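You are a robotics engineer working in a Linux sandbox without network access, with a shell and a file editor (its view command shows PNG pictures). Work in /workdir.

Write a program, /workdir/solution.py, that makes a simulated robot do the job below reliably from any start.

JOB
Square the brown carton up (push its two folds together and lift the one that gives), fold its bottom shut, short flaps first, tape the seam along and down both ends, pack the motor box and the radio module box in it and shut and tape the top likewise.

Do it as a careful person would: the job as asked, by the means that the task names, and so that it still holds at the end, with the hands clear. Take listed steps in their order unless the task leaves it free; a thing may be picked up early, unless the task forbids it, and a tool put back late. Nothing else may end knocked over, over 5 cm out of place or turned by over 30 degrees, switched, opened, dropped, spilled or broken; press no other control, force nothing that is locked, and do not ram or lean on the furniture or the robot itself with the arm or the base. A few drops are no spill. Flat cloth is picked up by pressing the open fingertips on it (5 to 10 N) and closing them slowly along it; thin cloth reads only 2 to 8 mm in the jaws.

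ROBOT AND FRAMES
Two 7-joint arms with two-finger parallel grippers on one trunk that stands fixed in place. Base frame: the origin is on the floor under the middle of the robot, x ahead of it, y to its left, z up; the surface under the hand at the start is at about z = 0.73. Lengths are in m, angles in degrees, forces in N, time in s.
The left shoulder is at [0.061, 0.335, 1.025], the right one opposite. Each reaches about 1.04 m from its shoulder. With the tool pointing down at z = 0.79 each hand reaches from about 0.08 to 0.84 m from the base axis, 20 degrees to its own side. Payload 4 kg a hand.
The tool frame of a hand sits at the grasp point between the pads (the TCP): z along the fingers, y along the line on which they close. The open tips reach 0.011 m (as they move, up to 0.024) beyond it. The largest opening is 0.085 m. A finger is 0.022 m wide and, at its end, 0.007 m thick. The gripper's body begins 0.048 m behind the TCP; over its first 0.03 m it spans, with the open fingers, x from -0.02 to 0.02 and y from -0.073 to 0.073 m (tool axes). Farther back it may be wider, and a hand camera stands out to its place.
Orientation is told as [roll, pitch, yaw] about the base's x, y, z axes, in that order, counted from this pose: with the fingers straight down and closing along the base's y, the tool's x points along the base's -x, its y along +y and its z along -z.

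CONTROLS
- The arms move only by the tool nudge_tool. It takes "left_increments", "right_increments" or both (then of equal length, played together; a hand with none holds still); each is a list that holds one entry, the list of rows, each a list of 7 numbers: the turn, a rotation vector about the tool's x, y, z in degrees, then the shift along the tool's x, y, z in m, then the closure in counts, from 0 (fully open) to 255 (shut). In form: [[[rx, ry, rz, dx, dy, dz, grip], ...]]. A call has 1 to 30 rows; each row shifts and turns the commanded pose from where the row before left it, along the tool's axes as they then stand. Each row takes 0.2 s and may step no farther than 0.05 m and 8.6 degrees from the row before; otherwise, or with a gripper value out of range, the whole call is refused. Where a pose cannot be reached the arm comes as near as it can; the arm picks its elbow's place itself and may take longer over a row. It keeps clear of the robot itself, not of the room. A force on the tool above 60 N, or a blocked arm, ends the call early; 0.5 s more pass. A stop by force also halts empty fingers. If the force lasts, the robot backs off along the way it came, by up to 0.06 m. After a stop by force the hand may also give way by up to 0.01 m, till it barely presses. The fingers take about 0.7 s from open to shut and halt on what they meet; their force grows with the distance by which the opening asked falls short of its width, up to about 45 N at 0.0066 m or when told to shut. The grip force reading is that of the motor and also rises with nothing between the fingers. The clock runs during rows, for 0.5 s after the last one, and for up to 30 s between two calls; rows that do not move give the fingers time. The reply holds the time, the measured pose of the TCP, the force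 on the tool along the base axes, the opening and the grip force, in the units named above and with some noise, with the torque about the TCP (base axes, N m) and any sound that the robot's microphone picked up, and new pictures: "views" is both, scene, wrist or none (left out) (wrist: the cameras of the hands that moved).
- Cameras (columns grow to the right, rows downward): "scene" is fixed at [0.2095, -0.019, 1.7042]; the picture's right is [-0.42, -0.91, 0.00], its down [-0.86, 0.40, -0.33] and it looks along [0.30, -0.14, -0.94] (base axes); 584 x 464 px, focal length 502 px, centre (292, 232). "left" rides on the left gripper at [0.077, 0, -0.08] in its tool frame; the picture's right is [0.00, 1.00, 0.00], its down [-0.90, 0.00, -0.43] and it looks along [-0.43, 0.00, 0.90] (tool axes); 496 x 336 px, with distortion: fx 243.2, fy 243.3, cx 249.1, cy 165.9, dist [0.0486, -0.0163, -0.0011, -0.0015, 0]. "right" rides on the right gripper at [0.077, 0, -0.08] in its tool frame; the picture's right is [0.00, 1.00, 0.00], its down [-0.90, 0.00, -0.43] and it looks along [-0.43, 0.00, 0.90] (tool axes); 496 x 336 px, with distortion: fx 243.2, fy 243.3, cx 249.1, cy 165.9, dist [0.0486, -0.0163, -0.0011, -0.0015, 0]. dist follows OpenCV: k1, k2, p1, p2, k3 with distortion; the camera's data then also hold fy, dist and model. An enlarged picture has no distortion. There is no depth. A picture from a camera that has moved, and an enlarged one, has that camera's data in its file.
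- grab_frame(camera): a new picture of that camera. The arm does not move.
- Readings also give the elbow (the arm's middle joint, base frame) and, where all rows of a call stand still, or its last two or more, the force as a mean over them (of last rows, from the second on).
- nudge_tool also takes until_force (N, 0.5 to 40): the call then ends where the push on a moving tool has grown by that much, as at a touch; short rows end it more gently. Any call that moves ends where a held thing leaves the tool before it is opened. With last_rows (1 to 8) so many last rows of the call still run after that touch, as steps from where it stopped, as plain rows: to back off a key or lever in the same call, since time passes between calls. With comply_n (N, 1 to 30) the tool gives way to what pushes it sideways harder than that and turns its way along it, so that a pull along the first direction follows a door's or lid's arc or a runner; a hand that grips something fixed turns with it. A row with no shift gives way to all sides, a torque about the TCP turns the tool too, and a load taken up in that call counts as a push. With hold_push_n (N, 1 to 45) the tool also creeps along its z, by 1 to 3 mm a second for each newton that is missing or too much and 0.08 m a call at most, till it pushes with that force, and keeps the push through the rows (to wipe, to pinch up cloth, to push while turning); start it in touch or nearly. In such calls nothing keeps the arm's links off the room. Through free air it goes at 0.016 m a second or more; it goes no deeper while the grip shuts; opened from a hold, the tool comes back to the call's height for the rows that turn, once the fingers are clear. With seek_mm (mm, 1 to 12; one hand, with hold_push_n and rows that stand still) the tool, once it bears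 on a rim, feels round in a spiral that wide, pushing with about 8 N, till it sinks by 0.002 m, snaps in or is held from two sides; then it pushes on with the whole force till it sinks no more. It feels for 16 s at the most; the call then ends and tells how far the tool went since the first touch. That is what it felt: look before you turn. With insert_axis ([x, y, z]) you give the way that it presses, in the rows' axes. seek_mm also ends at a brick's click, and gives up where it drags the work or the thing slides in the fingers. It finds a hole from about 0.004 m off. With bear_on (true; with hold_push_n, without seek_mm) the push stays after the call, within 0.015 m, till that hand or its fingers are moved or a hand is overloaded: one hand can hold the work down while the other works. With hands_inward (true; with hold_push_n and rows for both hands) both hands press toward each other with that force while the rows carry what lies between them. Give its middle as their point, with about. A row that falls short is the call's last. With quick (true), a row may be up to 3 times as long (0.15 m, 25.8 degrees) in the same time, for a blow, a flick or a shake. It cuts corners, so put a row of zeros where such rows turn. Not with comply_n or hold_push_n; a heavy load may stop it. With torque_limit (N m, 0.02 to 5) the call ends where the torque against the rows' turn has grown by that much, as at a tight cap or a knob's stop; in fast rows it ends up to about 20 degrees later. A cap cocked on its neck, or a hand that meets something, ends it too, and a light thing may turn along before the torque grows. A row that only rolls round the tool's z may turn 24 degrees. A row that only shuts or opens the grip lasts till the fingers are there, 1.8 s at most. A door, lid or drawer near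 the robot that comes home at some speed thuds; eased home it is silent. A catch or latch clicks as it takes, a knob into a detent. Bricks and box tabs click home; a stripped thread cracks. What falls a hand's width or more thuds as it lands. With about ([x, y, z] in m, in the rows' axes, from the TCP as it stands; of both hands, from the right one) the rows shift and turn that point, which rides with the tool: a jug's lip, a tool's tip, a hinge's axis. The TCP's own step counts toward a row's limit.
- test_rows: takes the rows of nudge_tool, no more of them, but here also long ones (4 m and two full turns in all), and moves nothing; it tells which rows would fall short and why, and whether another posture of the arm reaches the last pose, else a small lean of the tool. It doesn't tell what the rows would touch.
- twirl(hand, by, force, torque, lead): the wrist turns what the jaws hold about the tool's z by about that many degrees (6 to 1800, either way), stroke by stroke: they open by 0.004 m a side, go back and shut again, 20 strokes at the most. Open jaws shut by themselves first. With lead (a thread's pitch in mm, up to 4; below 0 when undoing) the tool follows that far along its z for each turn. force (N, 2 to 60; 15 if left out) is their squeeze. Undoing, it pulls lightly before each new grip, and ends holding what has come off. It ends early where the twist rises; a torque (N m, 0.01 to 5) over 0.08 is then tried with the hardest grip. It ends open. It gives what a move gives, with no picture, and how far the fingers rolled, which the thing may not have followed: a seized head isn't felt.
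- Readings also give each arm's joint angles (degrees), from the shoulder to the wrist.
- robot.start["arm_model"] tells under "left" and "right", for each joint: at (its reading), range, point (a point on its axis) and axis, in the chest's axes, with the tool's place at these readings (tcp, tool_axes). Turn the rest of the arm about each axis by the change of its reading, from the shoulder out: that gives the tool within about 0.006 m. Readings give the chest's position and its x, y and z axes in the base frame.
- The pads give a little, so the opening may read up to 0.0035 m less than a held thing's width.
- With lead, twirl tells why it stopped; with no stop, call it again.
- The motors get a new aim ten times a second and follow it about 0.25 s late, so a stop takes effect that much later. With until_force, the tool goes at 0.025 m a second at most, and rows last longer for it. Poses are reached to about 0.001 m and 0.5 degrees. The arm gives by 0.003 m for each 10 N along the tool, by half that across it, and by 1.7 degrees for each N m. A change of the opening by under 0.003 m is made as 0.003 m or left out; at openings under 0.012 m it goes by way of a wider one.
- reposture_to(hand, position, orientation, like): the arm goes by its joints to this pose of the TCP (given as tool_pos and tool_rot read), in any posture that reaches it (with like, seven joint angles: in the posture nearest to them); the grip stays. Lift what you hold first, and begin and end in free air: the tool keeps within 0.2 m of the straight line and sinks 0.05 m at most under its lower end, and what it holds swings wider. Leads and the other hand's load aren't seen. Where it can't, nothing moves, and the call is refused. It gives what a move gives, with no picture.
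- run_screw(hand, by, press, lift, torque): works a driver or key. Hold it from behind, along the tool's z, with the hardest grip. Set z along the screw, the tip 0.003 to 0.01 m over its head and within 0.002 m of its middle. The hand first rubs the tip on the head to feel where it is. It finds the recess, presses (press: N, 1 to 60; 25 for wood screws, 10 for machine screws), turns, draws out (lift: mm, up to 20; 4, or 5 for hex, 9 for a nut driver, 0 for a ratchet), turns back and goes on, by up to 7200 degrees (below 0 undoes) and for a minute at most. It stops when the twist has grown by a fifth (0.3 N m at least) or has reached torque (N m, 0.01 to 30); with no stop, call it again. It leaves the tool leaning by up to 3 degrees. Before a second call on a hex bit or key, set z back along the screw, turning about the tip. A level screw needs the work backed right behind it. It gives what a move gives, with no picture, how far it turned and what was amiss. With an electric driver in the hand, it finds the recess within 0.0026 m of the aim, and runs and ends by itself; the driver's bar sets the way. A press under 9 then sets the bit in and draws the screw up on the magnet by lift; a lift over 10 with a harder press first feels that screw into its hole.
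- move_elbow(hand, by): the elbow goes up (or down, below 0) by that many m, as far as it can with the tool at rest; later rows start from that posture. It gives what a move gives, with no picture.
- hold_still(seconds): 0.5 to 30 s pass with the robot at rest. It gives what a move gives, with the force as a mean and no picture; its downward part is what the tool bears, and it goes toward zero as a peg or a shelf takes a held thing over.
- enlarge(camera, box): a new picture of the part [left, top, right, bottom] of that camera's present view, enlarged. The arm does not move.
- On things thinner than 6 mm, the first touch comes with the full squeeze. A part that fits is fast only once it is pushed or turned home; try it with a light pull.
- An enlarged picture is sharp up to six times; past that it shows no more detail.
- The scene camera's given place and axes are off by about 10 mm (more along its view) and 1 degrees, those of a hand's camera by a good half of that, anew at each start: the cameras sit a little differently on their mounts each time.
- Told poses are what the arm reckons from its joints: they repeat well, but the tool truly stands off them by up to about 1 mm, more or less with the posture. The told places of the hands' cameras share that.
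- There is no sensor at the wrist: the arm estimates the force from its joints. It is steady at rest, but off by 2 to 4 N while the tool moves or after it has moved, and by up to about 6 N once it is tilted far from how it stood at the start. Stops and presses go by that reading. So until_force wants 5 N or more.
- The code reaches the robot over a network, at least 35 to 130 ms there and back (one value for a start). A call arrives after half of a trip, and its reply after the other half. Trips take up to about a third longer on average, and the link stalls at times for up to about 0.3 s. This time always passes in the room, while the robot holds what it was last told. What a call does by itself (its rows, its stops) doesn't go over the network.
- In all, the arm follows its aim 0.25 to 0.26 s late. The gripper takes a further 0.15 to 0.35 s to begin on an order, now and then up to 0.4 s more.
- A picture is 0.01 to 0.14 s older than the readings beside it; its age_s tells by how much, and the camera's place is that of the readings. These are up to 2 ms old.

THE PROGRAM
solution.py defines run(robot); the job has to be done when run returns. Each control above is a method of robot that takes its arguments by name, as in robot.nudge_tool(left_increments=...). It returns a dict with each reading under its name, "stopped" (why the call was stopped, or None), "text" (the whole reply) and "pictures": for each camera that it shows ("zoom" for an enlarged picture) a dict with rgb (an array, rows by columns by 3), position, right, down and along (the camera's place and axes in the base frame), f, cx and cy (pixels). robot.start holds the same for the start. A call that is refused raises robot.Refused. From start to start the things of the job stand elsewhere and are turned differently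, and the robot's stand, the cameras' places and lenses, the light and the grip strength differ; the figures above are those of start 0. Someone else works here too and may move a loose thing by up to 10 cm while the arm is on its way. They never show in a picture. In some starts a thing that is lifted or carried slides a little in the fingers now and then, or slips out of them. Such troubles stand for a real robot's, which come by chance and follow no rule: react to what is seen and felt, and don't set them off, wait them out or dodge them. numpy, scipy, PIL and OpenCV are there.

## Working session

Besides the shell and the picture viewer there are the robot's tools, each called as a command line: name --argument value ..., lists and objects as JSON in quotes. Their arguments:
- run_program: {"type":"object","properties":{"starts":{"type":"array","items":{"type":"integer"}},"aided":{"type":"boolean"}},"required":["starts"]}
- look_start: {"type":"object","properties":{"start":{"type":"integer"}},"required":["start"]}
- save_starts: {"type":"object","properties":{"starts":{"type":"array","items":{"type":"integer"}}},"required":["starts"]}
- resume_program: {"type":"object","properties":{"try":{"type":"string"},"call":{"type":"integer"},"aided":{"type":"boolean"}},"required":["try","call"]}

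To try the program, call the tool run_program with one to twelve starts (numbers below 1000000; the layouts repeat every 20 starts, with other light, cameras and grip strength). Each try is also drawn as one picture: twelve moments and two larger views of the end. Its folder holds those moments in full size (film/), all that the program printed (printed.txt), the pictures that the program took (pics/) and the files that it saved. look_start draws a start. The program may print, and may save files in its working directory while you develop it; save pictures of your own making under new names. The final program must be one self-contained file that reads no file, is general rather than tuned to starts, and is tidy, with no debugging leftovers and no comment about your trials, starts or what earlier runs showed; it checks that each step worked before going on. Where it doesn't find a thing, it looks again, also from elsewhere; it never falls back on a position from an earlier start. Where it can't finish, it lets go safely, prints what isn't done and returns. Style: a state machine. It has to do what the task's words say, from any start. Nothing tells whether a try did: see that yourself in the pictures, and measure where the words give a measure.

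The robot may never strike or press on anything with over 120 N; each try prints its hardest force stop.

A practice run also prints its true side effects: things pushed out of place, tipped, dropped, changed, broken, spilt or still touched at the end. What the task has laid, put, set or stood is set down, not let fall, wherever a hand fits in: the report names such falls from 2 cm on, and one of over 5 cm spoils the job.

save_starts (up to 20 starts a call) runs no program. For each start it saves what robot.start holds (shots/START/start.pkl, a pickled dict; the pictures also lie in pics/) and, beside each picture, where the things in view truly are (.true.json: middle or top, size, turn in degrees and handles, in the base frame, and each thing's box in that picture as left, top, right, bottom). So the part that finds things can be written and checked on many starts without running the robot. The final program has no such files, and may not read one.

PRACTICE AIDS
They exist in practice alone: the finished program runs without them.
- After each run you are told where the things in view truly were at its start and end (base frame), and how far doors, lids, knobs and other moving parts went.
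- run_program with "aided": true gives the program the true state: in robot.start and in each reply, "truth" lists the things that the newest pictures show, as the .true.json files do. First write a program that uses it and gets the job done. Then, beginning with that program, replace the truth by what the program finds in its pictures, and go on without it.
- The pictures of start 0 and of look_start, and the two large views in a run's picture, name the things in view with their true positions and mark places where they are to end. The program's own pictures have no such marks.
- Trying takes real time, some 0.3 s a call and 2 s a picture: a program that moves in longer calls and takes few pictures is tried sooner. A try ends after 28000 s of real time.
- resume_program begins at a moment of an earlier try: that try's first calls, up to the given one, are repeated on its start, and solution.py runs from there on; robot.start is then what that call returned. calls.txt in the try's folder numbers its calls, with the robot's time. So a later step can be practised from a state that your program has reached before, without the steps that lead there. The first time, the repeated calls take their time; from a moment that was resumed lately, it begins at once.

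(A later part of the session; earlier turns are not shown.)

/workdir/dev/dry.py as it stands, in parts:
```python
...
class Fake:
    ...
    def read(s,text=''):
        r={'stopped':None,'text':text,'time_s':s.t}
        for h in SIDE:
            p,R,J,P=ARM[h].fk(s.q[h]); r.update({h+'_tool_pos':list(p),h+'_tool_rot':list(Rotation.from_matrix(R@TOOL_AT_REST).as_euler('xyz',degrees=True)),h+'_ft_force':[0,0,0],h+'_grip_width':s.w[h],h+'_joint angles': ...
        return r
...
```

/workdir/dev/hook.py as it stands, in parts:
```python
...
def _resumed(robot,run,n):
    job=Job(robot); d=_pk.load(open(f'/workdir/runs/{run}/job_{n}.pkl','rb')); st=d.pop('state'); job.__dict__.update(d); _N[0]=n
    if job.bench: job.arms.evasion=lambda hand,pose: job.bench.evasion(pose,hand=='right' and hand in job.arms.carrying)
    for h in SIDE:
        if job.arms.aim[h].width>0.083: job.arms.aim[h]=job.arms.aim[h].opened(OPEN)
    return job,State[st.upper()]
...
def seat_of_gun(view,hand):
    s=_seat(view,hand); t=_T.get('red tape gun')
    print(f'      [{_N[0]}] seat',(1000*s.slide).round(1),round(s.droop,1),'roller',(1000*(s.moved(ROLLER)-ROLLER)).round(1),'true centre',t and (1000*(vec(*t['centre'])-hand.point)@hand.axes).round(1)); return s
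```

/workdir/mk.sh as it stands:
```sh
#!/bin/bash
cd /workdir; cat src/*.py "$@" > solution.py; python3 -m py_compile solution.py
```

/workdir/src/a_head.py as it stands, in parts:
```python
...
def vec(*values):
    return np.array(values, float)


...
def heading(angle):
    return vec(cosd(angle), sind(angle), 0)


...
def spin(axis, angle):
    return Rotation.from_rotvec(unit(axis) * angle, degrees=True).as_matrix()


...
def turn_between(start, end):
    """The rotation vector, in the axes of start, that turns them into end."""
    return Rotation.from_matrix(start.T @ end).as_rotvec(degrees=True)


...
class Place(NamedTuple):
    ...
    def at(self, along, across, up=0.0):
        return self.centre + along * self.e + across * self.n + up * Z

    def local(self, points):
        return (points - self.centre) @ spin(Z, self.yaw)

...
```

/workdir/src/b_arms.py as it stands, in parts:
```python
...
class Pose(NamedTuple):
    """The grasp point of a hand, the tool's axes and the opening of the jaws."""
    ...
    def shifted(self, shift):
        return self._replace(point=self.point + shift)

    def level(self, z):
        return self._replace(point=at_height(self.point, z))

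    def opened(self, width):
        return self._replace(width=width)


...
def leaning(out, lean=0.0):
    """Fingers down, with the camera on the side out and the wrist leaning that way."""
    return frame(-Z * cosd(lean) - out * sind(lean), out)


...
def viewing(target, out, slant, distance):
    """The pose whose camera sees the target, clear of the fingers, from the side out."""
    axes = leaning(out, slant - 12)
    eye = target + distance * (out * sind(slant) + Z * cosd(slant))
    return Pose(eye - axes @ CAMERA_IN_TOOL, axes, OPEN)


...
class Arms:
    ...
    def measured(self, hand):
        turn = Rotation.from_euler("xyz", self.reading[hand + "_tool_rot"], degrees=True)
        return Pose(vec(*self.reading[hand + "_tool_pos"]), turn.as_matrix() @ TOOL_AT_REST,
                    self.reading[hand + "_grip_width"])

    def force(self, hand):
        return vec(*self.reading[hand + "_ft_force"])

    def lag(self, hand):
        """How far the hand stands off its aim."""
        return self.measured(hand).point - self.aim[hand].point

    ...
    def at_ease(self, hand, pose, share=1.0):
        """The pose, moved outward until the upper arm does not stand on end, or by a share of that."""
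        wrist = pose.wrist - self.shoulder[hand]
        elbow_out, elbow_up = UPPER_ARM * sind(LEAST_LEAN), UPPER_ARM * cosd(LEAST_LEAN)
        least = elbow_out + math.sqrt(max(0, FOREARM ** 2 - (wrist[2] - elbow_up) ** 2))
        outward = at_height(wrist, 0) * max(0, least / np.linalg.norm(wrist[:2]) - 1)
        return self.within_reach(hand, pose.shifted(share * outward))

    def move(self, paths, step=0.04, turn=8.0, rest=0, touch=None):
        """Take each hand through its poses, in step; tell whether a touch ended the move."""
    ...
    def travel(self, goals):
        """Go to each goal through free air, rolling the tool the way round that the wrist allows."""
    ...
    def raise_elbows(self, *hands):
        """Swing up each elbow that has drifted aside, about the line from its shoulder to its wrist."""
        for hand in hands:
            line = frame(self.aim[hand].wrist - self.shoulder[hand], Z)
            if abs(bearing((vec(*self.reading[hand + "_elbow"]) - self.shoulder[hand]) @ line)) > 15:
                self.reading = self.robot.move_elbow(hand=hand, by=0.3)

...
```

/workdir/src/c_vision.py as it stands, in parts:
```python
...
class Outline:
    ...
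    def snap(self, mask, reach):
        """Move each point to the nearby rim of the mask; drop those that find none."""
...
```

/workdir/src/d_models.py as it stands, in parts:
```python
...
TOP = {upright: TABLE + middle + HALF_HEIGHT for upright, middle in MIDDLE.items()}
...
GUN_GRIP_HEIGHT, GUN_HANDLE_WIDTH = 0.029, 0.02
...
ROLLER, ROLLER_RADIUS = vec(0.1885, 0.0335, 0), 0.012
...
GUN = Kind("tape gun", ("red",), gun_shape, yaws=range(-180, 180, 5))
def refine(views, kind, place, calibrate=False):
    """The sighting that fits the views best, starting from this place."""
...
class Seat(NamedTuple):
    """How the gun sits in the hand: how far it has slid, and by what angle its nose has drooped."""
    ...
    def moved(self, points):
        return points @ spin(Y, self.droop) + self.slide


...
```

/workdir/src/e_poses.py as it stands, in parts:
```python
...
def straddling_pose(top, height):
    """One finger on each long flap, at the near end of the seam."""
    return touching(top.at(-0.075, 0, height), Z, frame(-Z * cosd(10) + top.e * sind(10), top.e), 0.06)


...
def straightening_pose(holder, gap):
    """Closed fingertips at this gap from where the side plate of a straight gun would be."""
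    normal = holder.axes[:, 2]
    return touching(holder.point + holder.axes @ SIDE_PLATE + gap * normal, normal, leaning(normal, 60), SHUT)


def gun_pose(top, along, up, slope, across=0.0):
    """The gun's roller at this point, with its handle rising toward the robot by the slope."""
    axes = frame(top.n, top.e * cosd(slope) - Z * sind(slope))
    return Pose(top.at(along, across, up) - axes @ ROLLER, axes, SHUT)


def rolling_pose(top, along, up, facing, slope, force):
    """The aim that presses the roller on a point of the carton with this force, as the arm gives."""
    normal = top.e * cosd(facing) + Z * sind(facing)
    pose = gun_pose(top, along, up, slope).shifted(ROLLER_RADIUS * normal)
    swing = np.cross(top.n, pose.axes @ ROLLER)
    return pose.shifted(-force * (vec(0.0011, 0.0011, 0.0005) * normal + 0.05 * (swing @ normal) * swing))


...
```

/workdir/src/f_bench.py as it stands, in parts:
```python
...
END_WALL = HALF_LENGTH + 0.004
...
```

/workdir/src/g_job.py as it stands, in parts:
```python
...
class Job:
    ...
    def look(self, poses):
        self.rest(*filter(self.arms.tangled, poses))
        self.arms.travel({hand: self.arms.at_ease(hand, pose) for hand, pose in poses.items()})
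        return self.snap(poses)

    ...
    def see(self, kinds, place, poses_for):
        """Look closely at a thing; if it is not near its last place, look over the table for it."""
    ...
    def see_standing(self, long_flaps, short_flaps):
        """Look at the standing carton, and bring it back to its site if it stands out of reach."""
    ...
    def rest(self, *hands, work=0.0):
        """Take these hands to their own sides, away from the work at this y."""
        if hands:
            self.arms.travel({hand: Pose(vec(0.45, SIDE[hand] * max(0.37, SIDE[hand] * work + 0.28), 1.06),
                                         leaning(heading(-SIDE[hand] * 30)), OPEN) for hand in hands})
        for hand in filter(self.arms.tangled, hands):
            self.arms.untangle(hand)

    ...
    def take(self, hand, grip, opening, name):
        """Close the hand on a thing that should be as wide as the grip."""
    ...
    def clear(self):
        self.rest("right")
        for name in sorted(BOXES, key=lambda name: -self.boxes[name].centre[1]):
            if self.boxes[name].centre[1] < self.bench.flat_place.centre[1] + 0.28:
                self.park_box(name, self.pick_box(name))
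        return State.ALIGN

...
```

```bash
cd /workdir; cat runs/059_start2/log.txt | sed -n '/tape the seam/,/turn the carton/p' | cut -c1-220 | head -70; cat runs/059_start2/printed.txt | tail -20
```

```text
tape the seam
   [193] t=346 [31, 20, 4, 89, -30, 54, -114] [7, 25, 15, 82, -35, 85, -64]
   [196] saw upturned carton [ 0.494 -0.116] 10.9 [41. 69. 40. 70.] q=0.82 moved 0 err [0.6 0. ] -0.1 BBF40 BTF0 BW90 FBF39 FTF1 LBF86 LTF0 LW90 RBF86 RTF0 RW90 (1.5s)
   [201] saw tape gun [ 0.492 -0.52 ] 2.6 [] q=0.97 moved 46 err [ 0.4 -0.6] -0.4  (0.1s)
   [203] saw tape gun [ 0.492 -0.52 ] 2.7 [] q=0.92 moved 0 err [ 0.3 -0.7] -0.3  (0.0s)
      [208] confirm tape gun 137/138
      [216] confirm upturned carton 152/158
        [217] roller [126.   0. -57.] 92 FR [ 2.  -0.2 -5. ] FL [-1.1  0.6  1.7] w 0.022 
      [220] run_gun l lag [ 0. -1.  9.] F [ 0.  1. 12.]
        [220] roller [126.   1. -57.] 92 FR [ 1.4  0.4 -6. ] FL [ 0.2  1.2 11.9] w 0.022 
      [221] roll r lag [3. 0. 3.] F [ 9.  3. -7.]
        [221] roller [110.   0. -54.] 90 FR [ 9.   1.4 -7. ] FL [-2.4  1.4 11. ] w 0.0224 
        [222] roller [107.   1.   5.] 92 FR [ 3.7 -1.2 -4.6] FL [-0.  -0.2  9.3] w 0.0224 rip rip
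        [223] roller [94.  0. 15.] 92 FR [-0.6  2.5 -5.1] FL [-0.1  0.2  8.5] w 0.022 
        [224] roller [42.  2. 13.] 92 FR [5.5 1.6 2.3] FL [0.2 0.4 7.5] w 0.022 rip rip
      [225] stop: stopped in row 3 (left hand): the held thing left the tool; the commanded pose is now the measured one
        [226] roller [43.  2. 13.] 92 FR [4.5 0.6 3.8] FL [ 0.3 -0.8 -0.7] w 0.022 
      [231] run_gun l lag [ 0. -1.  9.] F [-3.  1. 13.]
        [231] roller [43.  1. 12.] 92 FR [3.  1.6 2.6] FL [-2.5  1.9 13.1] w 0.022 
        [234] roller [-101.    1.    8.] 29 FR [3.7 0.9 4.6] FL [-2.7  1.5 13. ] w 0.022 rip rip rip rip rip rip rip rip
        [235] roller [-122.   -0.  -10.] 31 FR [ 2.6  1.2 -4.3] FL [-2.7  1.6 13.1] w 0.022 
      [236] roll r lag [-3.  1. -2.] F [-6. -1. -8.]
        [236] roller [-107.    2.   -8.] 33 FR [-6.3 -0.1 -8. ] FL [ 0.6 -0.3 11.1] w 0.0224 rip
        [237] roller [-106.    2.  -55.] 33 FR [-5.5  0.7 -3.2] FL [ 0.7 -0.4 10.9] w 0.0224 rip
      [238] heard: snap
        [238] roller [-110.    3.  -56.] 56 FR [-7.4 -0.4 -2.7] FL [ 0.4  0.2 10.9] w 0.0224 snap
        [239] roller [-134.   -1.   38.] 54 FR [ 1.9  2.2 -6.5] FL [ 0.2  0.2 11.3] w 0.0224 
      [240] stop: stopped in row 3 (left hand): the held thing left the tool; the commanded pose is now the measured one
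   heard {'snap': 1, 'rip': 14}
check the tape
   [254] t=464 [7, 22, 0, 72, -38, 84, -88] [-20, 28, 4, 91, -2, 60, 29]
   [258] saw upturned carton [ 0.5   -0.114] 13.1 [87. 86. 87. 90.] q=0.73 moved 6 err [-0.1  0.8] 0.1 BBF90 BTF1 BW90 FBF90 FTF2 LBF90 LTF0 LW90 RBF90 RTF0 RW90 (0.7s)
tape [np.float64(1.0), np.float64(0.5), np.float64(1.0)]
turn the carton upright
tape the seam
   [411] t=735 [29, 23, 0, 98, -32, 40, -112] [13, 31, 25, 86, -40, 81, -52]
   [414] saw upright carton [ 0.494 -0.119] 15.0 [41. 68. 40. 69.] q=0.89 moved 0 err [0.9 0.1] -0.0 BBF90 BTF40 BW90 FBF90 FTF39 LBF90 LTF86 LW90 RBF90 RTF86 RW90 (1.4s)
   [419] saw tape gun [ 0.496 -0.52 ] 2.2 [] q=0.96 moved 5 err [ 1.5 -0.9] 0.2  (0.0s)
      [424] confirm tape gun 136/138
      [428] stop: stopped in row 5 (right hand): the held thing left the tool; the commanded pose is now the measured one
      at [('tape', 1391), ('run_gun', 1416), ('rise', 299)] (array([0.553, 0.006, 1.028]), [13, 42, -7, 57, -27, 85, -80]) (array([ 0.499, -0.519,  0.864]), [-11, 34, 18, 96, -13, 51, 37])
setback: a thing slipped out of the fingers
tape the seam
   [435] t=769 [-17, 12, -14, 90, 3, 77, 32] [2, 11, 10, 90, -2, 78, 38]
   [439] saw upright carton [ 0.494 -0.119] 15.0 [41. 68. 39. 69.] q=0.90 moved 0 err [0.9 0.3] 0.0 BBF90 BTF40 BW90 FBF90 FTF39 LBF90 LTF86 LW90 RTF86 RW90 (1.4s)
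   [444] saw tape gun [ 0.496 -0.568] 20.8 [] q=0.95 moved 49 err [ 1.1 -0.9] -0.2  (0.3s)
   [446] saw tape gun [ 0.495 -0.568] 20.6 [] q=0.94 moved 1 err [-0.3 -1. ] -0.4  (0.0s)
      [450] confirm tape gun 136/136
      [458] confirm upright carton 203/207
        [459] roller [125.   1. -59.] 92 FR [ 0.7  1.2 -5.7] FL [-3.7  0.7  0.1] w 0.022 
      [462] run_gun l lag [ 1. -1.  9.] F [-1.  1. 13.]
        [462] roller [125.   1. -58.] 92 FR [ 3.   1.6 -5.2] FL [-0.7  1.2 12.7] w 0.022 
      [463] roll r lag [3. 1. 1.] F [10.  3. -7.]
        [463] roller [109.   1. -57.] 90 FR [10.9  0.5 -7.4] FL [-1.5 -0.1 10.6] w 0.0224 rip
      [464] heard: snap, rip, rip
        [464] roller [106.  -0.   3.] 92 FR [ 3.8  2.7 -3.7] FL [-1.6  0.  10.4] w 0.0224 snap rip rip
        [465] roller [92.  1. 14.] 92 FR [ 5.   1.9 -1.4] FL [-0.6  0.7  9.9] w 0.022 
        [466] roller [42.  3. 13.] 92 FR [2.8 2.  6.5] FL [-0.6  0.5  9.8] w 0.022 rip rip
      [467] stop: stopped in row 3 (left hand): the held thing left the tool; the commanded pose is now the measured one
        [468] roller [42.  2. 13.] 92 FR [ 2.2 -0.1  5.3] FL [-0.   0.6 -0.2] w 0.022 
      [473] run_gun l lag [ 0.  0. 10.] F [-3.  3. 19.]
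        [473] roller [42.  2. 13.] 92 FR [3.  2.  4.5] FL [-2.3  3.8 18.8] w 0.022 
        [476] roller [-100.    0.    9.] 29 FR [3.2 0.7 4.2] FL [-2.2  3.6 18.7] w 0.0224 rip rip rip rip rip rip rip rip
        [477] roller [-122.    0.  -12.] 32 FR [ 1.9  1.  -5.2] FL [-2.3  3.7 18.9] w 0.022 
      [478] roll r lag [-3. -0. -2.] F [-8. -2. -6.]
        [478] roller [-108.    1.   -9.] 34 FR [-7.7  0.1 -6.4] FL [ 1.3 -0.1 13.8] w 0.0224 rip
      [479] heard: rip, snap, rip
        [479] roller [-108.    1.  -57.] 33 FR [-5.4  0.9 -4.7] FL [ 1.  -0.2 13.9] w 0.0224 rip snap rip
      [480] heard: snap
      [480] roll r lag [-5. -0.  0.] F [-9. -3. -2.]
```

View /workdir/runs/059_start2/film.png

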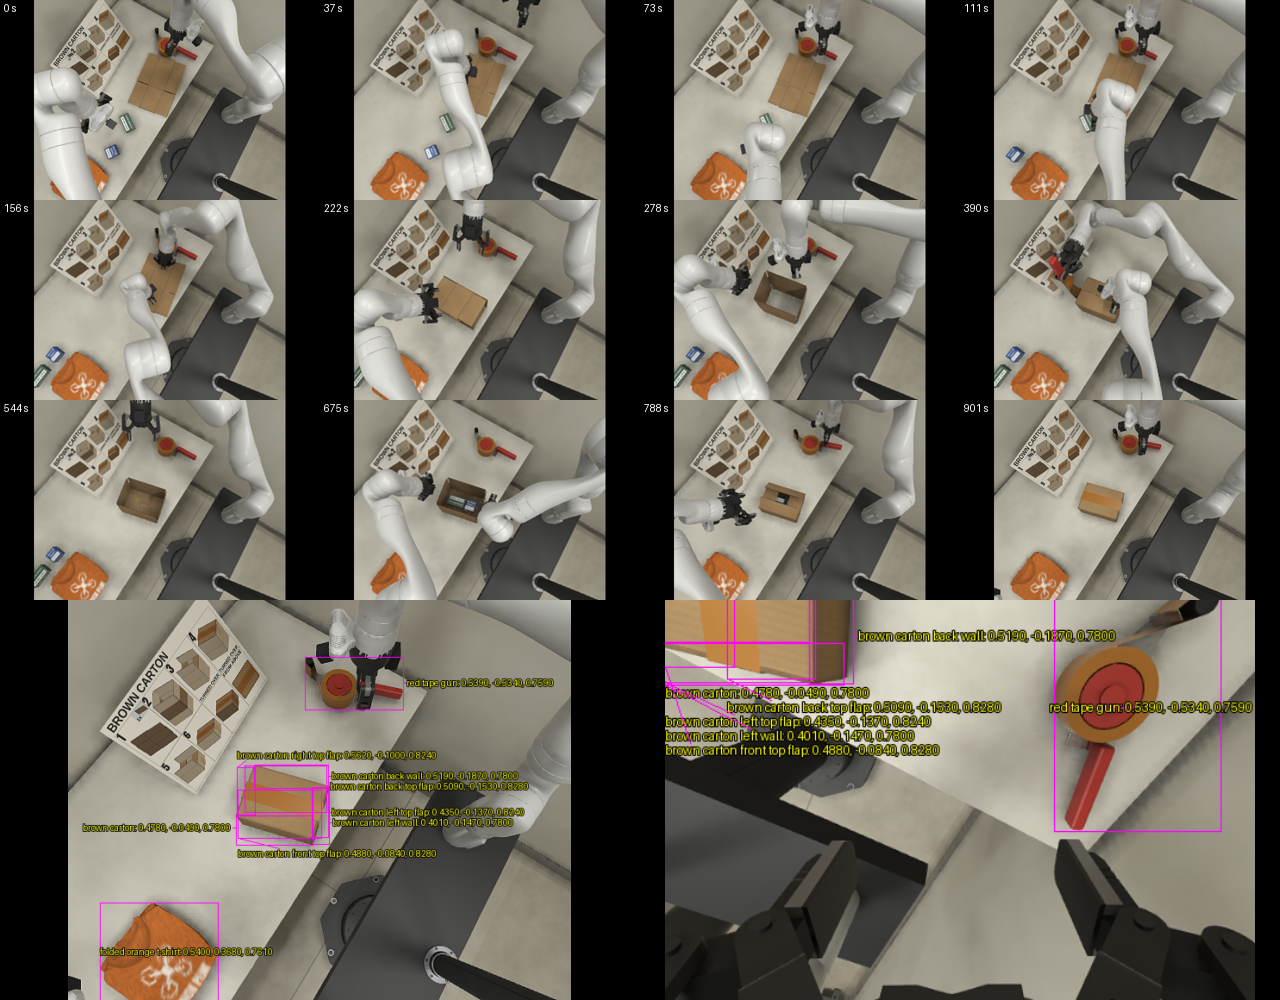

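```bash
cd /workdir; cat > dev/x.py <<'EOF'

ALPHA,FLIP,X0=25,0,0.001
_R=spin(Y,ALPHA)@spin(Z,FLIP); _t=vec(X0,0,0.001)-0.005*_R[:,2]
def holding(g): return Pose(g.point+g.axes@_t,g.axes@_R,g.width)
def held(p): return Pose(p.point-p.axes@_R.T@_t,p.axes@_R.T,p.width)
def experiment(robot):
    job,st=_resumed(robot,'059_start12',211); arms=job.arms
    job.see_standing([45,90,0],[70]); top=job.carton.level(TOP[False]); B=spin(Z,top.yaw)
    def seat():
        try: return seat_of_gun(*job.snap(['right']),held(arms.measured('right')))
        except Setback as e: print(e); return Seat(vec(0,0,0),0)
    job.rest("left", work=job.carton.centre[1] + 0.05)
    gun = job.see([GUN], job.gun, lambda place, attempt: {"right": viewing(place.at(0, 0, 0.03), heading(100 - 30 * attempt), 25, 0.33)})
    gun = refine(job.look({"right": viewing(gun.place.at(0.03, 0, 0.03), gun.place.e, 8, 0.27)}), GUN, gun.place).place
    g=Pose(gun.at(0,0,GUN_GRIP_HEIGHT),leaning(gun.e),GUN_HANDLE_WIDTH)
    arms.travel({'right':holding(g).opened(0.06).shifted(0.1*Z)}); job.take('right',holding(g),0.06,'gun'); first=seat()
    arms.move({'right':holding(g).shifted(0.03*Z)},step=0.005,rest=3); seat()
    arms.move({'right':holding(g).shifted(0.14*Z)},step=0.01,rest=3); seat()
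    arms.travel({'right':arms.at_ease('right',holding(g).level(1.08))}); arms.travel({'right':holding(gun_pose(top.level(1.02),0.08,0,60))}); s=seat()
    offset=s.moved(ROLLER)-first.moved(ROLLER); print('offset',offset)
    def go(poses,tag,**k):
        arms.raise_elbows('right')
        arms.move({'right':[holding(p.shifted(-p.axes@offset)) for p in poses]},**k); m=held(arms.measured('right')); a=held(arms.aim['right'])
        print(tag,'roller',(1000*top.local(m.point+m.axes@(ROLLER+offset))).round(),'F',(arms.force('right')@B).round(1),'Mz',(vec(*arms.reading['right_moment'])@m.axes).round(2)[2],'lag',(1000*arms.lag('right')@B).round(1),turn_between(a.axes,m.axes).round(1)[2],'w',m.width,'g',arms.reading['right_grasp_force'],arms.heard,[int(q) for q in arms.reading['right_joint angles']]); arms.heard.clear()
    arms.travel({"left": viewing(top.centre, heading(85), 50, 0.4)})
    go([gun_pose(top,0.135,0.08,92),gun_pose(top,0.126,-0.05,92)],'out',step=0.025,turn=6)
    arms.travel({"left": straddling_pose(top, 0.09)}); arms.move({"left": straddling_pose(top, -0.012)}, step=0.006, rest=2)
    z=-0.095; go([gun_pose(top,0.128,z,92)],'--',step=0.01,rest=3)
    for F in (2,3,4,5,6,7,8,10):
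        go([rolling_pose(top,END_WALL,z,0,92,F)],F,step=0.004,rest=3); z+=0.01
        go([rolling_pose(top,END_WALL,z,0,92,F)],' up',step=0.004,rest=3)
    seat()
    go([gun_pose(top,0.135,z,92)],'off',step=0.005,rest=3); seat()
EOF
./mk.sh dev/hook.py dev/x.py
```

```text
(no output)
```

resume_program --try "059_start12" --call 211 --aided true

```text
start 12: the program ran to its end; ended at 417 s after 30 calls; force stops 0; side effects: tape gun is still touched; picture: runs/070_start12/film.png
truly, at the start (base frame, m): brown carton middle [0.489, -0.116, 0.732], turned 15.0 degrees; motor box middle [0.571, 0.103, 0.75], turned -5.0 degrees; brown carton inside top [0.5, -0.157, 0.803], turned 15.0 degrees; radio module box middle [0.498, 0.212, 0.746], turned 140.0 degrees; brown carton left bottom flap middle [0.48, -0.201, 0.738], turned to 0.0 degrees (shut 90.0, open 0.0); brown carton left wall middle [0.46, -0.124, 0.738], turned to 2.0 degrees (shut 90.0, open 0.0); folded orange t-shirt middle [0.49, 0.418, 0.761], turned -89.0 degrees; brown carton front bottom flap middle [0.511, -0.197, 0.732], turned to 0.0 degrees (shut 90.0, open 0.0); brown carton left top flap middle [0.44, -0.046, 0.738], turned to 0.0 degrees (shut 90.0, open 0.0); brown carton back top flap middle [0.603, 0.001, 0.741], turned to 0.0 degrees (shut 90.0, open 0.0); folded orange t-shirt middle [0.493, 0.422, 0.74], turned -91.0 degrees; brown carton front top flap middle [0.468, -0.035, 0.732], turned to 0.0 degrees (shut 90.0, open 0.0); brown carton right top flap middle [0.633, 0.004, 0.734], turned to -0.0 degrees (shut 90.0, open 0.0); red tape gun middle [0.529, -0.369, 0.759], turned 16.0 degrees; brown carton back bottom flap middle [0.646, -0.162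, 0.741], turned to 0.0 degrees (shut 90.0, open 0.0); brown carton back wall middle [0.625, -0.081, 0.741], turned to 178.0 degrees (shut 90.0, open 0.0)
truly, at the end (base frame, m): brown carton middle [0.446, 0.038, 0.849], turned -160.0 degrees; motor box middle [0.665, 0.453, 0.75], turned 0.0 degrees; radio module box middle [0.665, 0.333, 0.746], turned -90.0 degrees; red tape gun middle [0.656, -0.007, 1.109], turned 110.0 degrees; brown carton front bottom flap middle [0.454, 0.017, 0.925], turned to 39.8 degrees (shut 90.0, open 0.0); brown carton back bottom flap middle [0.487, -0.076, 0.925], turned to 39.1 degrees (shut 90.0, open 0.0); brown carton left bottom flap middle [0.532, -0.006, 0.895], turned to 86.6 degrees (shut 90.0, open 0.0); brown carton left wall middle [0.566, 0.006, 0.849], turned to 89.1 degrees (shut 90.0, open 0.0); brown carton right bottom flap middle [0.408, -0.053, 0.895], turned to 86.5 degrees (shut 90.0, open 0.0); brown carton back wall middle [0.494, -0.097, 0.849], turned to 90.9 degrees (shut 90.0, open 0.0); brown carton right wall middle [0.375, -0.065, 0.849], turned to 89.1 degrees (shut 90.0, open 0.0); brown carton front top flap middle [0.447, 0.037, 0.765], turned to 1.4 degrees (shut 90.0, open 0.0); brown carton left top flap middle [0.566, 0.006, 0.769], turned to 0.0 degrees (shut 90.0, open 0.0); carton leaflet middle [0.858, -0.04, 0.863], turned -85.0 degrees
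truly, parts that move: brown carton left bottom flap turns from 90 (shut) to 0 (open) degrees: 0 at the start, 0 to 86.6 on the way, 86.6 at the end; brown carton left wall turns from 90 (shut) to 0 (open) degrees: 2 at the start, 2 to 89.1 on the way, 89.1 at the end; brown carton front bottom flap turns from 90 (shut) to 0 (open) degrees: 0 at the start, 0 to 39.8 on the way, 39.8 at the end; brown carton left top flap turns from 90 (shut) to 0 (open) degrees: 0 at the start, 0 to 0 on the way, 0 at the end; brown carton back top flap turns from 90 (shut) to 0 (open) degrees: 0 at the start, -0.3 to 0 on the way, -0.3 at the end; brown carton front top flap turns from 90 (shut) to 0 (open) degrees: 0 at the start, 0 to 1.4 on the way, 1.4 at the end; brown carton right top flap turns from 90 (shut) to 0 (open) degrees: -0 at the start, -0 to 0.2 on the way, 0.2 at the end; brown carton back bottom flap turns from 90 (shut) to 0 (open) degrees: 0 at the start, 0 to 39.1 on the way, 39.1 at the end
CRASH
```

```bash
cd /workdir; cut -c1-230 runs/070_start12/log.txt | tail -30
```

```text
   [214] saw upturned carton [ 0.469 -0.03 ] 20.5 [41. 69. 42. 70.] q=0.94 moved 1 err [-1.  -0.5] 0.5 BBF39 BTF-0 BW91 FBF40 FTF1 LBF87 LTF0 LW89 RBF86 RTF0 RW89 (1.6s)
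   [221] saw tape gun [ 0.489 -0.398] 16.2 [] q=0.88 moved 37 err [ 0.1 -0.1] 0.2  (0.1s)
      [229] seat [ 3.1 -0.7 -0.1] 2.0 roller [ 3.  -0.7  6.5] true centre [ 50.  -17.    0.2]
      [231] seat [ 6.3 -1.2  1.8] 9.9 roller [ 3.5 -1.2 34.2] true centre [ 51.1 -17.1   6.5]
      [233] seat [ 8.9 -1.2  1.4] 18.8 roller [-1.1 -1.2 62.1] true centre [ 52.2 -17.6  13.9]
      [237] seat [8.3 0.3 3.2] 21.3 roller [-4.6  0.3 71.6] true centre [ 50.6 -17.7  16.8]
offset [-0.008  0.001  0.065]
      [241] right hand out of reach, approached as far as the arm can: row 8 (row 8: joint 4 at its end (1 is at the shoulder); short by 0.012 m and 2.0 degrees)
      [241] joints right [2, 67, -7, 3, -62, 112, -101] elbow [0.4481, -0.3181, 1.188]
Traceback (most recent call last):
  File "solution.py", line 1656, in run
    if 'experiment' in globals(): experiment(_Spy(robot))
                                  ~~~~~~~~~~^^^^^^^^^^^^^
  File "solution.py", line 1732, in experiment
    go([gun_pose(top,0.135,0.08,92),gun_pose(top,0.126,-0.05,92)],'out',step=0.025,turn=6)
    ~~^^^^^^^^^^^^^^^^^^^^^^^^^^^^^^^^^^^^^^^^^^^^^^^^^^^^^^^^^^^^^^^^^^^^^^^^^^^^^^^^^^^^
  File "solution.py", line 1729, in go
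    arms.move({'right':[holding(p.shifted(-p.axes@offset)) for p in poses]},**k); m=held(arms.measured('right')); a=held(arms.aim['right'])
    ~~~~~~~~~^^^^^^^^^^^^^^^^^^^^^^^^^^^^^^^^^^^^^^^^^^^^^^^^^^^^^^^^^^^^^^^^^^^
  File "solution.py", line 1692, in _move4
    n=len(self.heard); r=_move3(self,paths,step,turn,rest,touch); fr=_sys._getframe(1)
                         ~~~~~~^^^^^^^^^^^^^^^^^^^^^^^^^^^^^^^^^
  File "solution.py", line 1663, in _move2
    r=_move(self,paths,step,turn,rest,touch)
  File "solution.py", line 235, in move
    raise Setback("an arm could not follow its path")
<run_path>.Setback: an arm could not follow its path
```

```bash
cd /workdir; python3 - <<'EOF'
s=open('dev/x.py').read()
s=s.replace("ALPHA,FLIP,X0=25,0,0.001","ALPHA,FLIP,X0=-19,0,-0.005")
s=s.replace("""60))}); s=seat()
""","""60))}); s=seat()
    holder=held(arms.aim['right']); arms.travel({"left": straightening_pose(holder, 0.09)})
    for gap in (0.006,0.002,-0.001):
        arms.move({"left": straightening_pose(holder, gap)}, step=0.006, rest=1); seat()
    arms.move({"left": straightening_pose(holder, 0.08)}, step=0.02); s=seat()
""").replace("gun_pose(top.level(1.02),0.08,0,60)","gun_pose(top.level(1.04),0,0,40)").replace("offset=s.moved(ROLLER)-first.moved(ROLLER)","offset=vec(0,0,0)")
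open('dev/x.py','w').write(s)
EOF
./mk.sh dev/hook.py dev/x.py
```

```text
(no output)
```

resume_program --try "059_start12" --call 211 --aided true

```text
start 12: the program ran to its end; ended at 402 s after 24 calls; force stops 0; side effects: tape gun is still touched; picture: runs/071_start12/film.png
truly, at the start (base frame, m): brown carton middle [0.489, -0.116, 0.732], turned 15.0 degrees; motor box middle [0.571, 0.103, 0.75], turned -5.0 degrees; brown carton inside top [0.5, -0.157, 0.803], turned 15.0 degrees; radio module box middle [0.498, 0.212, 0.746], turned 140.0 degrees; brown carton left bottom flap middle [0.48, -0.201, 0.738], turned to 0.0 degrees (shut 90.0, open 0.0); brown carton left wall middle [0.46, -0.124, 0.738], turned to 2.0 degrees (shut 90.0, open 0.0); folded orange t-shirt middle [0.49, 0.418, 0.761], turned -89.0 degrees; brown carton front bottom flap middle [0.511, -0.197, 0.732], turned to 0.0 degrees (shut 90.0, open 0.0); brown carton left top flap middle [0.44, -0.046, 0.738], turned to 0.0 degrees (shut 90.0, open 0.0); brown carton back top flap middle [0.603, 0.001, 0.741], turned to 0.0 degrees (shut 90.0, open 0.0); folded orange t-shirt middle [0.493, 0.422, 0.74], turned -91.0 degrees; brown carton front top flap middle [0.468, -0.035, 0.732], turned to 0.0 degrees (shut 90.0, open 0.0); brown carton right top flap middle [0.633, 0.004, 0.734], turned to -0.0 degrees (shut 90.0, open 0.0); red tape gun middle [0.529, -0.369, 0.759], turned 16.0 degrees; brown carton back bottom flap middle [0.646, -0.162, 0.741], turned to 0.0 degrees (shut 90.0, open 0.0); brown carton back wall middle [0.625, -0.081, 0.741], turned to 178.0 degrees (shut 90.0, open 0.0)
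truly, at the end (base frame, m): brown carton middle [0.446, 0.038, 0.849], turned -160.0 degrees; radio module box middle [0.665, 0.333, 0.746], turned -90.0 degrees; red tape gun middle [0.478, -0.309, 1.032], turned 42.0 degrees; folded orange t-shirt middle [0.49, 0.418, 0.761], turned -89.0 degrees; brown carton back bottom flap middle [0.487, -0.076, 0.925], turned to 39.1 degrees (shut 90.0, open 0.0); brown carton back wall middle [0.494, -0.097, 0.849], turned to 90.9 degrees (shut 90.0, open 0.0); brown carton right bottom flap middle [0.408, -0.053, 0.895], turned to 86.5 degrees (shut 90.0, open 0.0); brown carton front bottom flap middle [0.454, 0.017, 0.925], turned to 39.8 degrees (shut 90.0, open 0.0); brown carton right wall middle [0.375, -0.065, 0.849], turned to 89.1 degrees (shut 90.0, open 0.0); brown carton left bottom flap middle [0.532, -0.006, 0.895], turned to 86.6 degrees (shut 90.0, open 0.0); brown carton left wall middle [0.566, 0.006, 0.849], turned to 89.1 degrees (shut 90.0, open 0.0); brown carton right top flap middle [0.375, -0.065, 0.769], turned to 0.2 degrees (shut 90.0, open 0.0); brown carton front top flap middle [0.447, 0.037, 0.765], turned to 1.4 degrees (shut 90.0, open 0.0)
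truly, parts that move: brown carton left bottom flap turns from 90 (shut) to 0 (open) degrees: 0 at the start, 0 to 86.6 on the way, 86.6 at the end; brown carton left wall turns from 90 (shut) to 0 (open) degrees: 2 at the start, 2 to 89.1 on the way, 89.1 at the end; brown carton front bottom flap turns from 90 (shut) to 0 (open) degrees: 0 at the start, 0 to 39.8 on the way, 39.8 at the end; brown carton left top flap turns from 90 (shut) to 0 (open) degrees: 0 at the start, 0 to 0 on the way, 0 at the end; brown carton back top flap turns from 90 (shut) to 0 (open) degrees: 0 at the start, -0.3 to 0 on the way, -0.3 at the end; brown carton front top flap turns from 90 (shut) to 0 (open) degrees: 0 at the start, 0 to 1.4 on the way, 1.4 at the end; brown carton right top flap turns from 90 (shut) to 0 (open) degrees: -0 at the start, -0 to 0.2 on the way, 0.2 at the end; brown carton back bottom flap turns from 90 (shut) to 0 (open) degrees: 0 at the start, 0 to 39.1 on the way, 39.1 at the end
CRASH
```

```bash
cd /workdir; cut -c1-200 runs/071_start12/log.txt | grep -v ' go r lag' | tail -50
```

```text
   [214] saw upturned carton [ 0.469 -0.03 ] 20.4 [41. 70. 41. 70.] q=0.95 moved 1 err [-1.  -0.5] 0.4 BBF39 BTF-0 BW91 FBF40 FTF1 LBF87 LTF0 LW89 RBF86 RTF0 RW89 (1.7s)
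   [221] saw tape gun [ 0.487 -0.399] 16.1 [] q=0.90 moved 36 err [-1.3 -0.7] 0.1  (0.1s)
      [229] seat [ 1.2 -0.6  0.9] 0.8 roller [ 1.2 -0.6  3.6] true centre [ 50.4 -17.5   0.2]
      [231] seat [ 3.1 -1.8  1.7] 11.9 roller [-1.  -1.8 40.7] true centre [ 51.2 -18.1  10.4]
      [233] seat [14.1 -0.8  5.3] 56.9 roller [-71.4  -0.8 163.2] true centre [ 42.  -17.6  49.2]
      [235] right hand out of reach, approached as far as the arm can: row 3 (row 3: joint 6 at its end (1 is at the shoulder); short by 0.024 m and 6.0 degrees)
      [235] joints right [-7, 33, -2, 56, -4, 117, 17] elbow [0.2921, -0.365, 1.3739]
Traceback (most recent call last):
  File "solution.py", line 1656, in run
    if 'experiment' in globals(): experiment(_Spy(robot))
                                  ~~~~~~~~~~^^^^^^^^^^^^^
  File "solution.py", line 1725, in experiment
    arms.travel({'right':arms.at_ease('right',holding(g).level(1.08))}); arms.travel({'right':holding(gun_pose(top.level(1.04),0,0,40))}); s=seat()
                                                                         ~~~~~~~~~~~^^^^^^^^^^^^^^^^^^^^^^^^^^^^^^^^^^^^^^^^^^^^^^^^^^^^^
  File "solution.py", line 271, in travel
    self.sweep(paths, step=0.048, turn=8.4)
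    ~~~~~~~~~~^^^^^^^^^^^^^^^^^^^^^^^^^^^^^
  File "solution.py", line 255, in sweep
    self.move(paths_of([rows[index] for index in part]), 1.01 * step, 1.01 * turn)
    ~~~~~~~~~^^^^^^^^^^^^^^^^^^^^^^^^^^^^^^^^^^^^^^^^^^^^^^^^^^^^^^^^^^^^^^^^^^^^^
  File "solution.py", line 1692, in _move4
    n=len(self.heard); r=_move3(self,paths,step,turn,rest,touch); fr=_sys._getframe(1)
                         ~~~~~~^^^^^^^^^^^^^^^^^^^^^^^^^^^^^^^^^
  File "solution.py", line 1663, in _move2
    r=_move(self,paths,step,turn,rest,touch)
  File "solution.py", line 235, in move
    raise Setback("an arm could not follow its path")
<run_path>.Setback: an arm could not follow its path
```

```bash
cd /workdir; cat > dev/x.py <<'EOF'

ALPHA,FLIP,X0=42,0,0.001
_R=spin(Y,ALPHA)@spin(Z,FLIP); _t=vec(X0,0,0.001)-0.005*_R[:,2]
def holding(g): return Pose(g.point+g.axes@_t,g.axes@_R,g.width)
def held(p): return Pose(p.point-p.axes@_R.T@_t,p.axes@_R.T,p.width)
def experiment(robot):
    job,st=_resumed(robot,'059_start12',211); arms=job.arms
    job.see_standing([45,90,0],[70]); top=job.carton.level(TOP[False]); B=spin(Z,top.yaw)
    def seat():
        try: return seat_of_gun(*job.snap(['right']),held(arms.measured('right')))
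        except Setback as e: print(e); return Seat(vec(0,0,0),0)
    job.rest("left", work=job.carton.centre[1] + 0.05)
    gun = job.see([GUN], job.gun, lambda place, attempt: {"right": viewing(place.at(0, 0, 0.03), heading(100 - 30 * attempt), 25, 0.33)})
    gun = refine(job.look({"right": viewing(gun.place.at(0.03, 0, 0.03), gun.place.e, 8, 0.27)}), GUN, gun.place).place
    g=Pose(gun.at(0,0,GUN_GRIP_HEIGHT),leaning(gun.e),GUN_HANDLE_WIDTH)
    arms.travel({'right':holding(g).opened(0.06).shifted(0.1*Z)}); job.take('right',holding(g),0.06,'gun'); first=seat()
    arms.move({'right':holding(g).shifted(0.03*Z)},step=0.005,rest=3); seat()
    arms.move({'right':holding(g).shifted(0.1*Z+0.05*gun.e)},step=0.01,rest=3); seat()
    arms.travel({'right':holding(gun_pose(top,0.14,0,88,-0.14))}); s=seat()
    offset=s.moved(ROLLER)-first.moved(ROLLER); print('offset',offset)
    def go(poses,tag,**k):
        arms.raise_elbows('right')
        arms.move({'right':[holding(p.shifted(-p.axes@offset)) for p in poses]},**k); m=held(arms.measured('right')); a=held(arms.aim['right'])
        print(tag,'roller',(1000*top.local(m.point+m.axes@(ROLLER+offset))).round(),'F',(arms.force('right')@B).round(1),'Mz',(vec(*arms.reading['right_moment'])@m.axes).round(2)[2],'lag',(1000*arms.lag('right')@B).round(1),turn_between(a.axes,m.axes).round(1)[2],'w',m.width,'g',arms.reading['right_grasp_force'],arms.heard,[int(q) for q in arms.reading['right_joint angles']]); arms.heard.clear()
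    go([gun_pose(top,0.13,-0.05,92,-0.1),gun_pose(top,0.13,-0.05,92)],'out',step=0.025,turn=6)
    arms.travel({"left": straddling_pose(top, 0.09)}); arms.move({"left": straddling_pose(top, -0.012)}, step=0.006, rest=2)
    z=-0.095; go([gun_pose(top,0.128,z,92)],'--',step=0.01,rest=3)
    for F in (2,3,4,5,6,7,8,10):
        go([rolling_pose(top,END_WALL,z,0,92,F)],F,step=0.004,rest=3); z+=0.01
        go([rolling_pose(top,END_WALL,z,0,92,F)],' up',step=0.004,rest=3)
    seat()
    go([gun_pose(top,0.135,z,92)],'off',step=0.005,rest=3); seat()
EOF
./mk.sh dev/hook.py dev/x.py
```

```text
(no output)
```

resume_program --try "059_start12" --call 211 --aided true

```text
start 12: the program ran to its end; ended at 383 s after 14 calls; force stops 0; side effects: none; picture: runs/072_start12/film.png
truly, at the start (base frame, m): brown carton middle [0.489, -0.116, 0.732], turned 15.0 degrees; motor box middle [0.571, 0.103, 0.75], turned -5.0 degrees; brown carton inside top [0.5, -0.157, 0.803], turned 15.0 degrees; radio module box middle [0.498, 0.212, 0.746], turned 140.0 degrees; brown carton left bottom flap middle [0.48, -0.201, 0.738], turned to 0.0 degrees (shut 90.0, open 0.0); brown carton left wall middle [0.46, -0.124, 0.738], turned to 2.0 degrees (shut 90.0, open 0.0); folded orange t-shirt middle [0.49, 0.418, 0.761], turned -89.0 degrees; brown carton front bottom flap middle [0.511, -0.197, 0.732], turned to 0.0 degrees (shut 90.0, open 0.0); brown carton left top flap middle [0.44, -0.046, 0.738], turned to 0.0 degrees (shut 90.0, open 0.0); brown carton back top flap middle [0.603, 0.001, 0.741], turned to 0.0 degrees (shut 90.0, open 0.0); folded orange t-shirt middle [0.493, 0.422, 0.74], turned -91.0 degrees; brown carton front top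 flap middle [0.468, -0.035, 0.732], turned to 0.0 degrees (shut 90.0, open 0.0); brown carton right top flap middle [0.633, 0.004, 0.734], turned to -0.0 degrees (shut 90.0, open 0.0); red tape gun middle [0.529, -0.369, 0.759], turned 16.0 degrees; brown carton back bottom flap middle [0.646, -0.162, 0.741], turned to 0.0 degrees (shut 90.0, open 0.0); brown carton back wall middle [0.625, -0.081, 0.741], turned to 178.0 degrees (shut 90.0, open 0.0)
truly, at the end (base frame, m): brown carton middle [0.446, 0.038, 0.849], turned -160.0 degrees; radio module box middle [0.665, 0.333, 0.746], turned -90.0 degrees; red tape gun middle [0.529, -0.369, 0.759], turned 16.0 degrees; folded orange t-shirt middle [0.49, 0.418, 0.761], turned -89.0 degrees; brown carton back wall middle [0.494, -0.097, 0.849], turned to 90.9 degrees (shut 90.0, open 0.0); brown carton back top flap middle [0.494, -0.097, 0.765], turned to -0.3 degrees (shut 90.0, open 0.0); brown carton back bottom flap middle [0.487, -0.076, 0.925], turned to 39.1 degrees (shut 90.0, open 0.0); brown carton right wall middle [0.375, -0.065, 0.849], turned to 89.1 degrees (shut 90.0, open 0.0); brown carton right bottom flap middle [0.408, -0.053, 0.895], turned to 86.5 degrees (shut 90.0, open 0.0); brown carton right top flap middle [0.375, -0.065, 0.769], turned to 0.2 degrees (shut 90.0, open 0.0); brown carton front bottom flap middle [0.454, 0.017, 0.925], turned to 39.8 degrees (shut 90.0, open 0.0); brown carton left bottom flap middle [0.532, -0.006, 0.895], turned to 86.6 degrees (shut 90.0, open 0.0); brown carton left wall middle [0.566, 0.006, 0.849], turned to 89.1 degrees (shut 90.0, open 0.0); brown carton left top flap middle [0.566, 0.006, 0.769], turned to 0.0 degrees (shut 90.0, open 0.0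); brown carton front top flap middle [0.447, 0.037, 0.765], turned to 1.4 degrees (shut 90.0, open 0.0)
truly, parts that move: brown carton left bottom flap turns from 90 (shut) to 0 (open) degrees: 0 at the start, 0 to 86.6 on the way, 86.6 at the end; brown carton left wall turns from 90 (shut) to 0 (open) degrees: 2 at the start, 2 to 89.1 on the way, 89.1 at the end; brown carton front bottom flap turns from 90 (shut) to 0 (open) degrees: 0 at the start, 0 to 39.8 on the way, 39.8 at the end; brown carton left top flap turns from 90 (shut) to 0 (open) degrees: 0 at the start, 0 to 0 on the way, 0 at the end; brown carton back top flap turns from 90 (shut) to 0 (open) degrees: 0 at the start, -0.3 to 0 on the way, -0.3 at the end; brown carton front top flap turns from 90 (shut) to 0 (open) degrees: 0 at the start, 0 to 1.4 on the way, 1.4 at the end; brown carton right top flap turns from 90 (shut) to 0 (open) degrees: -0 at the start, -0 to 0.2 on the way, 0.2 at the end; brown carton back bottom flap turns from 90 (shut) to 0 (open) degrees: 0 at the start, 0 to 39.1 on the way, 39.1 at the end
CRASH
```

```bash
cd /workdir; cut -c1-200 runs/072_start12/log.txt | grep -v ' go r lag' | tail -50
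```

```text
   [214] saw upturned carton [ 0.469 -0.03 ] 20.4 [41. 70. 41. 70.] q=0.95 moved 1 err [-1.  -0.5] 0.4 BBF39 BTF-0 BW91 FBF40 FTF1 LBF87 LTF0 LW89 RBF86 RTF0 RW89 (1.6s)
   [221] saw tape gun [ 0.488 -0.399] 15.9 [] q=0.96 moved 37 err [-0.4 -0.7] -0.1  (0.1s)
      [225] stop: stopped in row 5 (right hand): the arm was blocked (upper arm on something outside); the commanded pose is now the measured one
Traceback (most recent call last):
  File "solution.py", line 1656, in run
    if 'experiment' in globals(): experiment(_Spy(robot))
                                  ~~~~~~~~~~^^^^^^^^^^^^^
  File "solution.py", line 1722, in experiment
    arms.travel({'right':holding(g).opened(0.06).shifted(0.1*Z)}); job.take('right',holding(g),0.06,'gun'); first=seat()
    ~~~~~~~~~~~^^^^^^^^^^^^^^^^^^^^^^^^^^^^^^^^^^^^^^^^^^^^^^^^^^
  File "solution.py", line 271, in travel
    self.sweep(paths, step=0.048, turn=8.4)
    ~~~~~~~~~~^^^^^^^^^^^^^^^^^^^^^^^^^^^^^
  File "solution.py", line 255, in sweep
    self.move(paths_of([rows[index] for index in part]), 1.01 * step, 1.01 * turn)
    ~~~~~~~~~^^^^^^^^^^^^^^^^^^^^^^^^^^^^^^^^^^^^^^^^^^^^^^^^^^^^^^^^^^^^^^^^^^^^^
  File "solution.py", line 1692, in _move4
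    n=len(self.heard); r=_move3(self,paths,step,turn,rest,touch); fr=_sys._getframe(1)
                         ~~~~~~^^^^^^^^^^^^^^^^^^^^^^^^^^^^^^^^^
  File "solution.py", line 1663, in _move2
    r=_move(self,paths,step,turn,rest,touch)
  File "solution.py", line 246, in move
    raise Setback("an arm was stopped: " + stop)
<run_path>.Setback: an arm was stopped: stopped in row 5 (right hand): the arm was blocked (upper arm on something outside); the commanded pose is now the measured one
```

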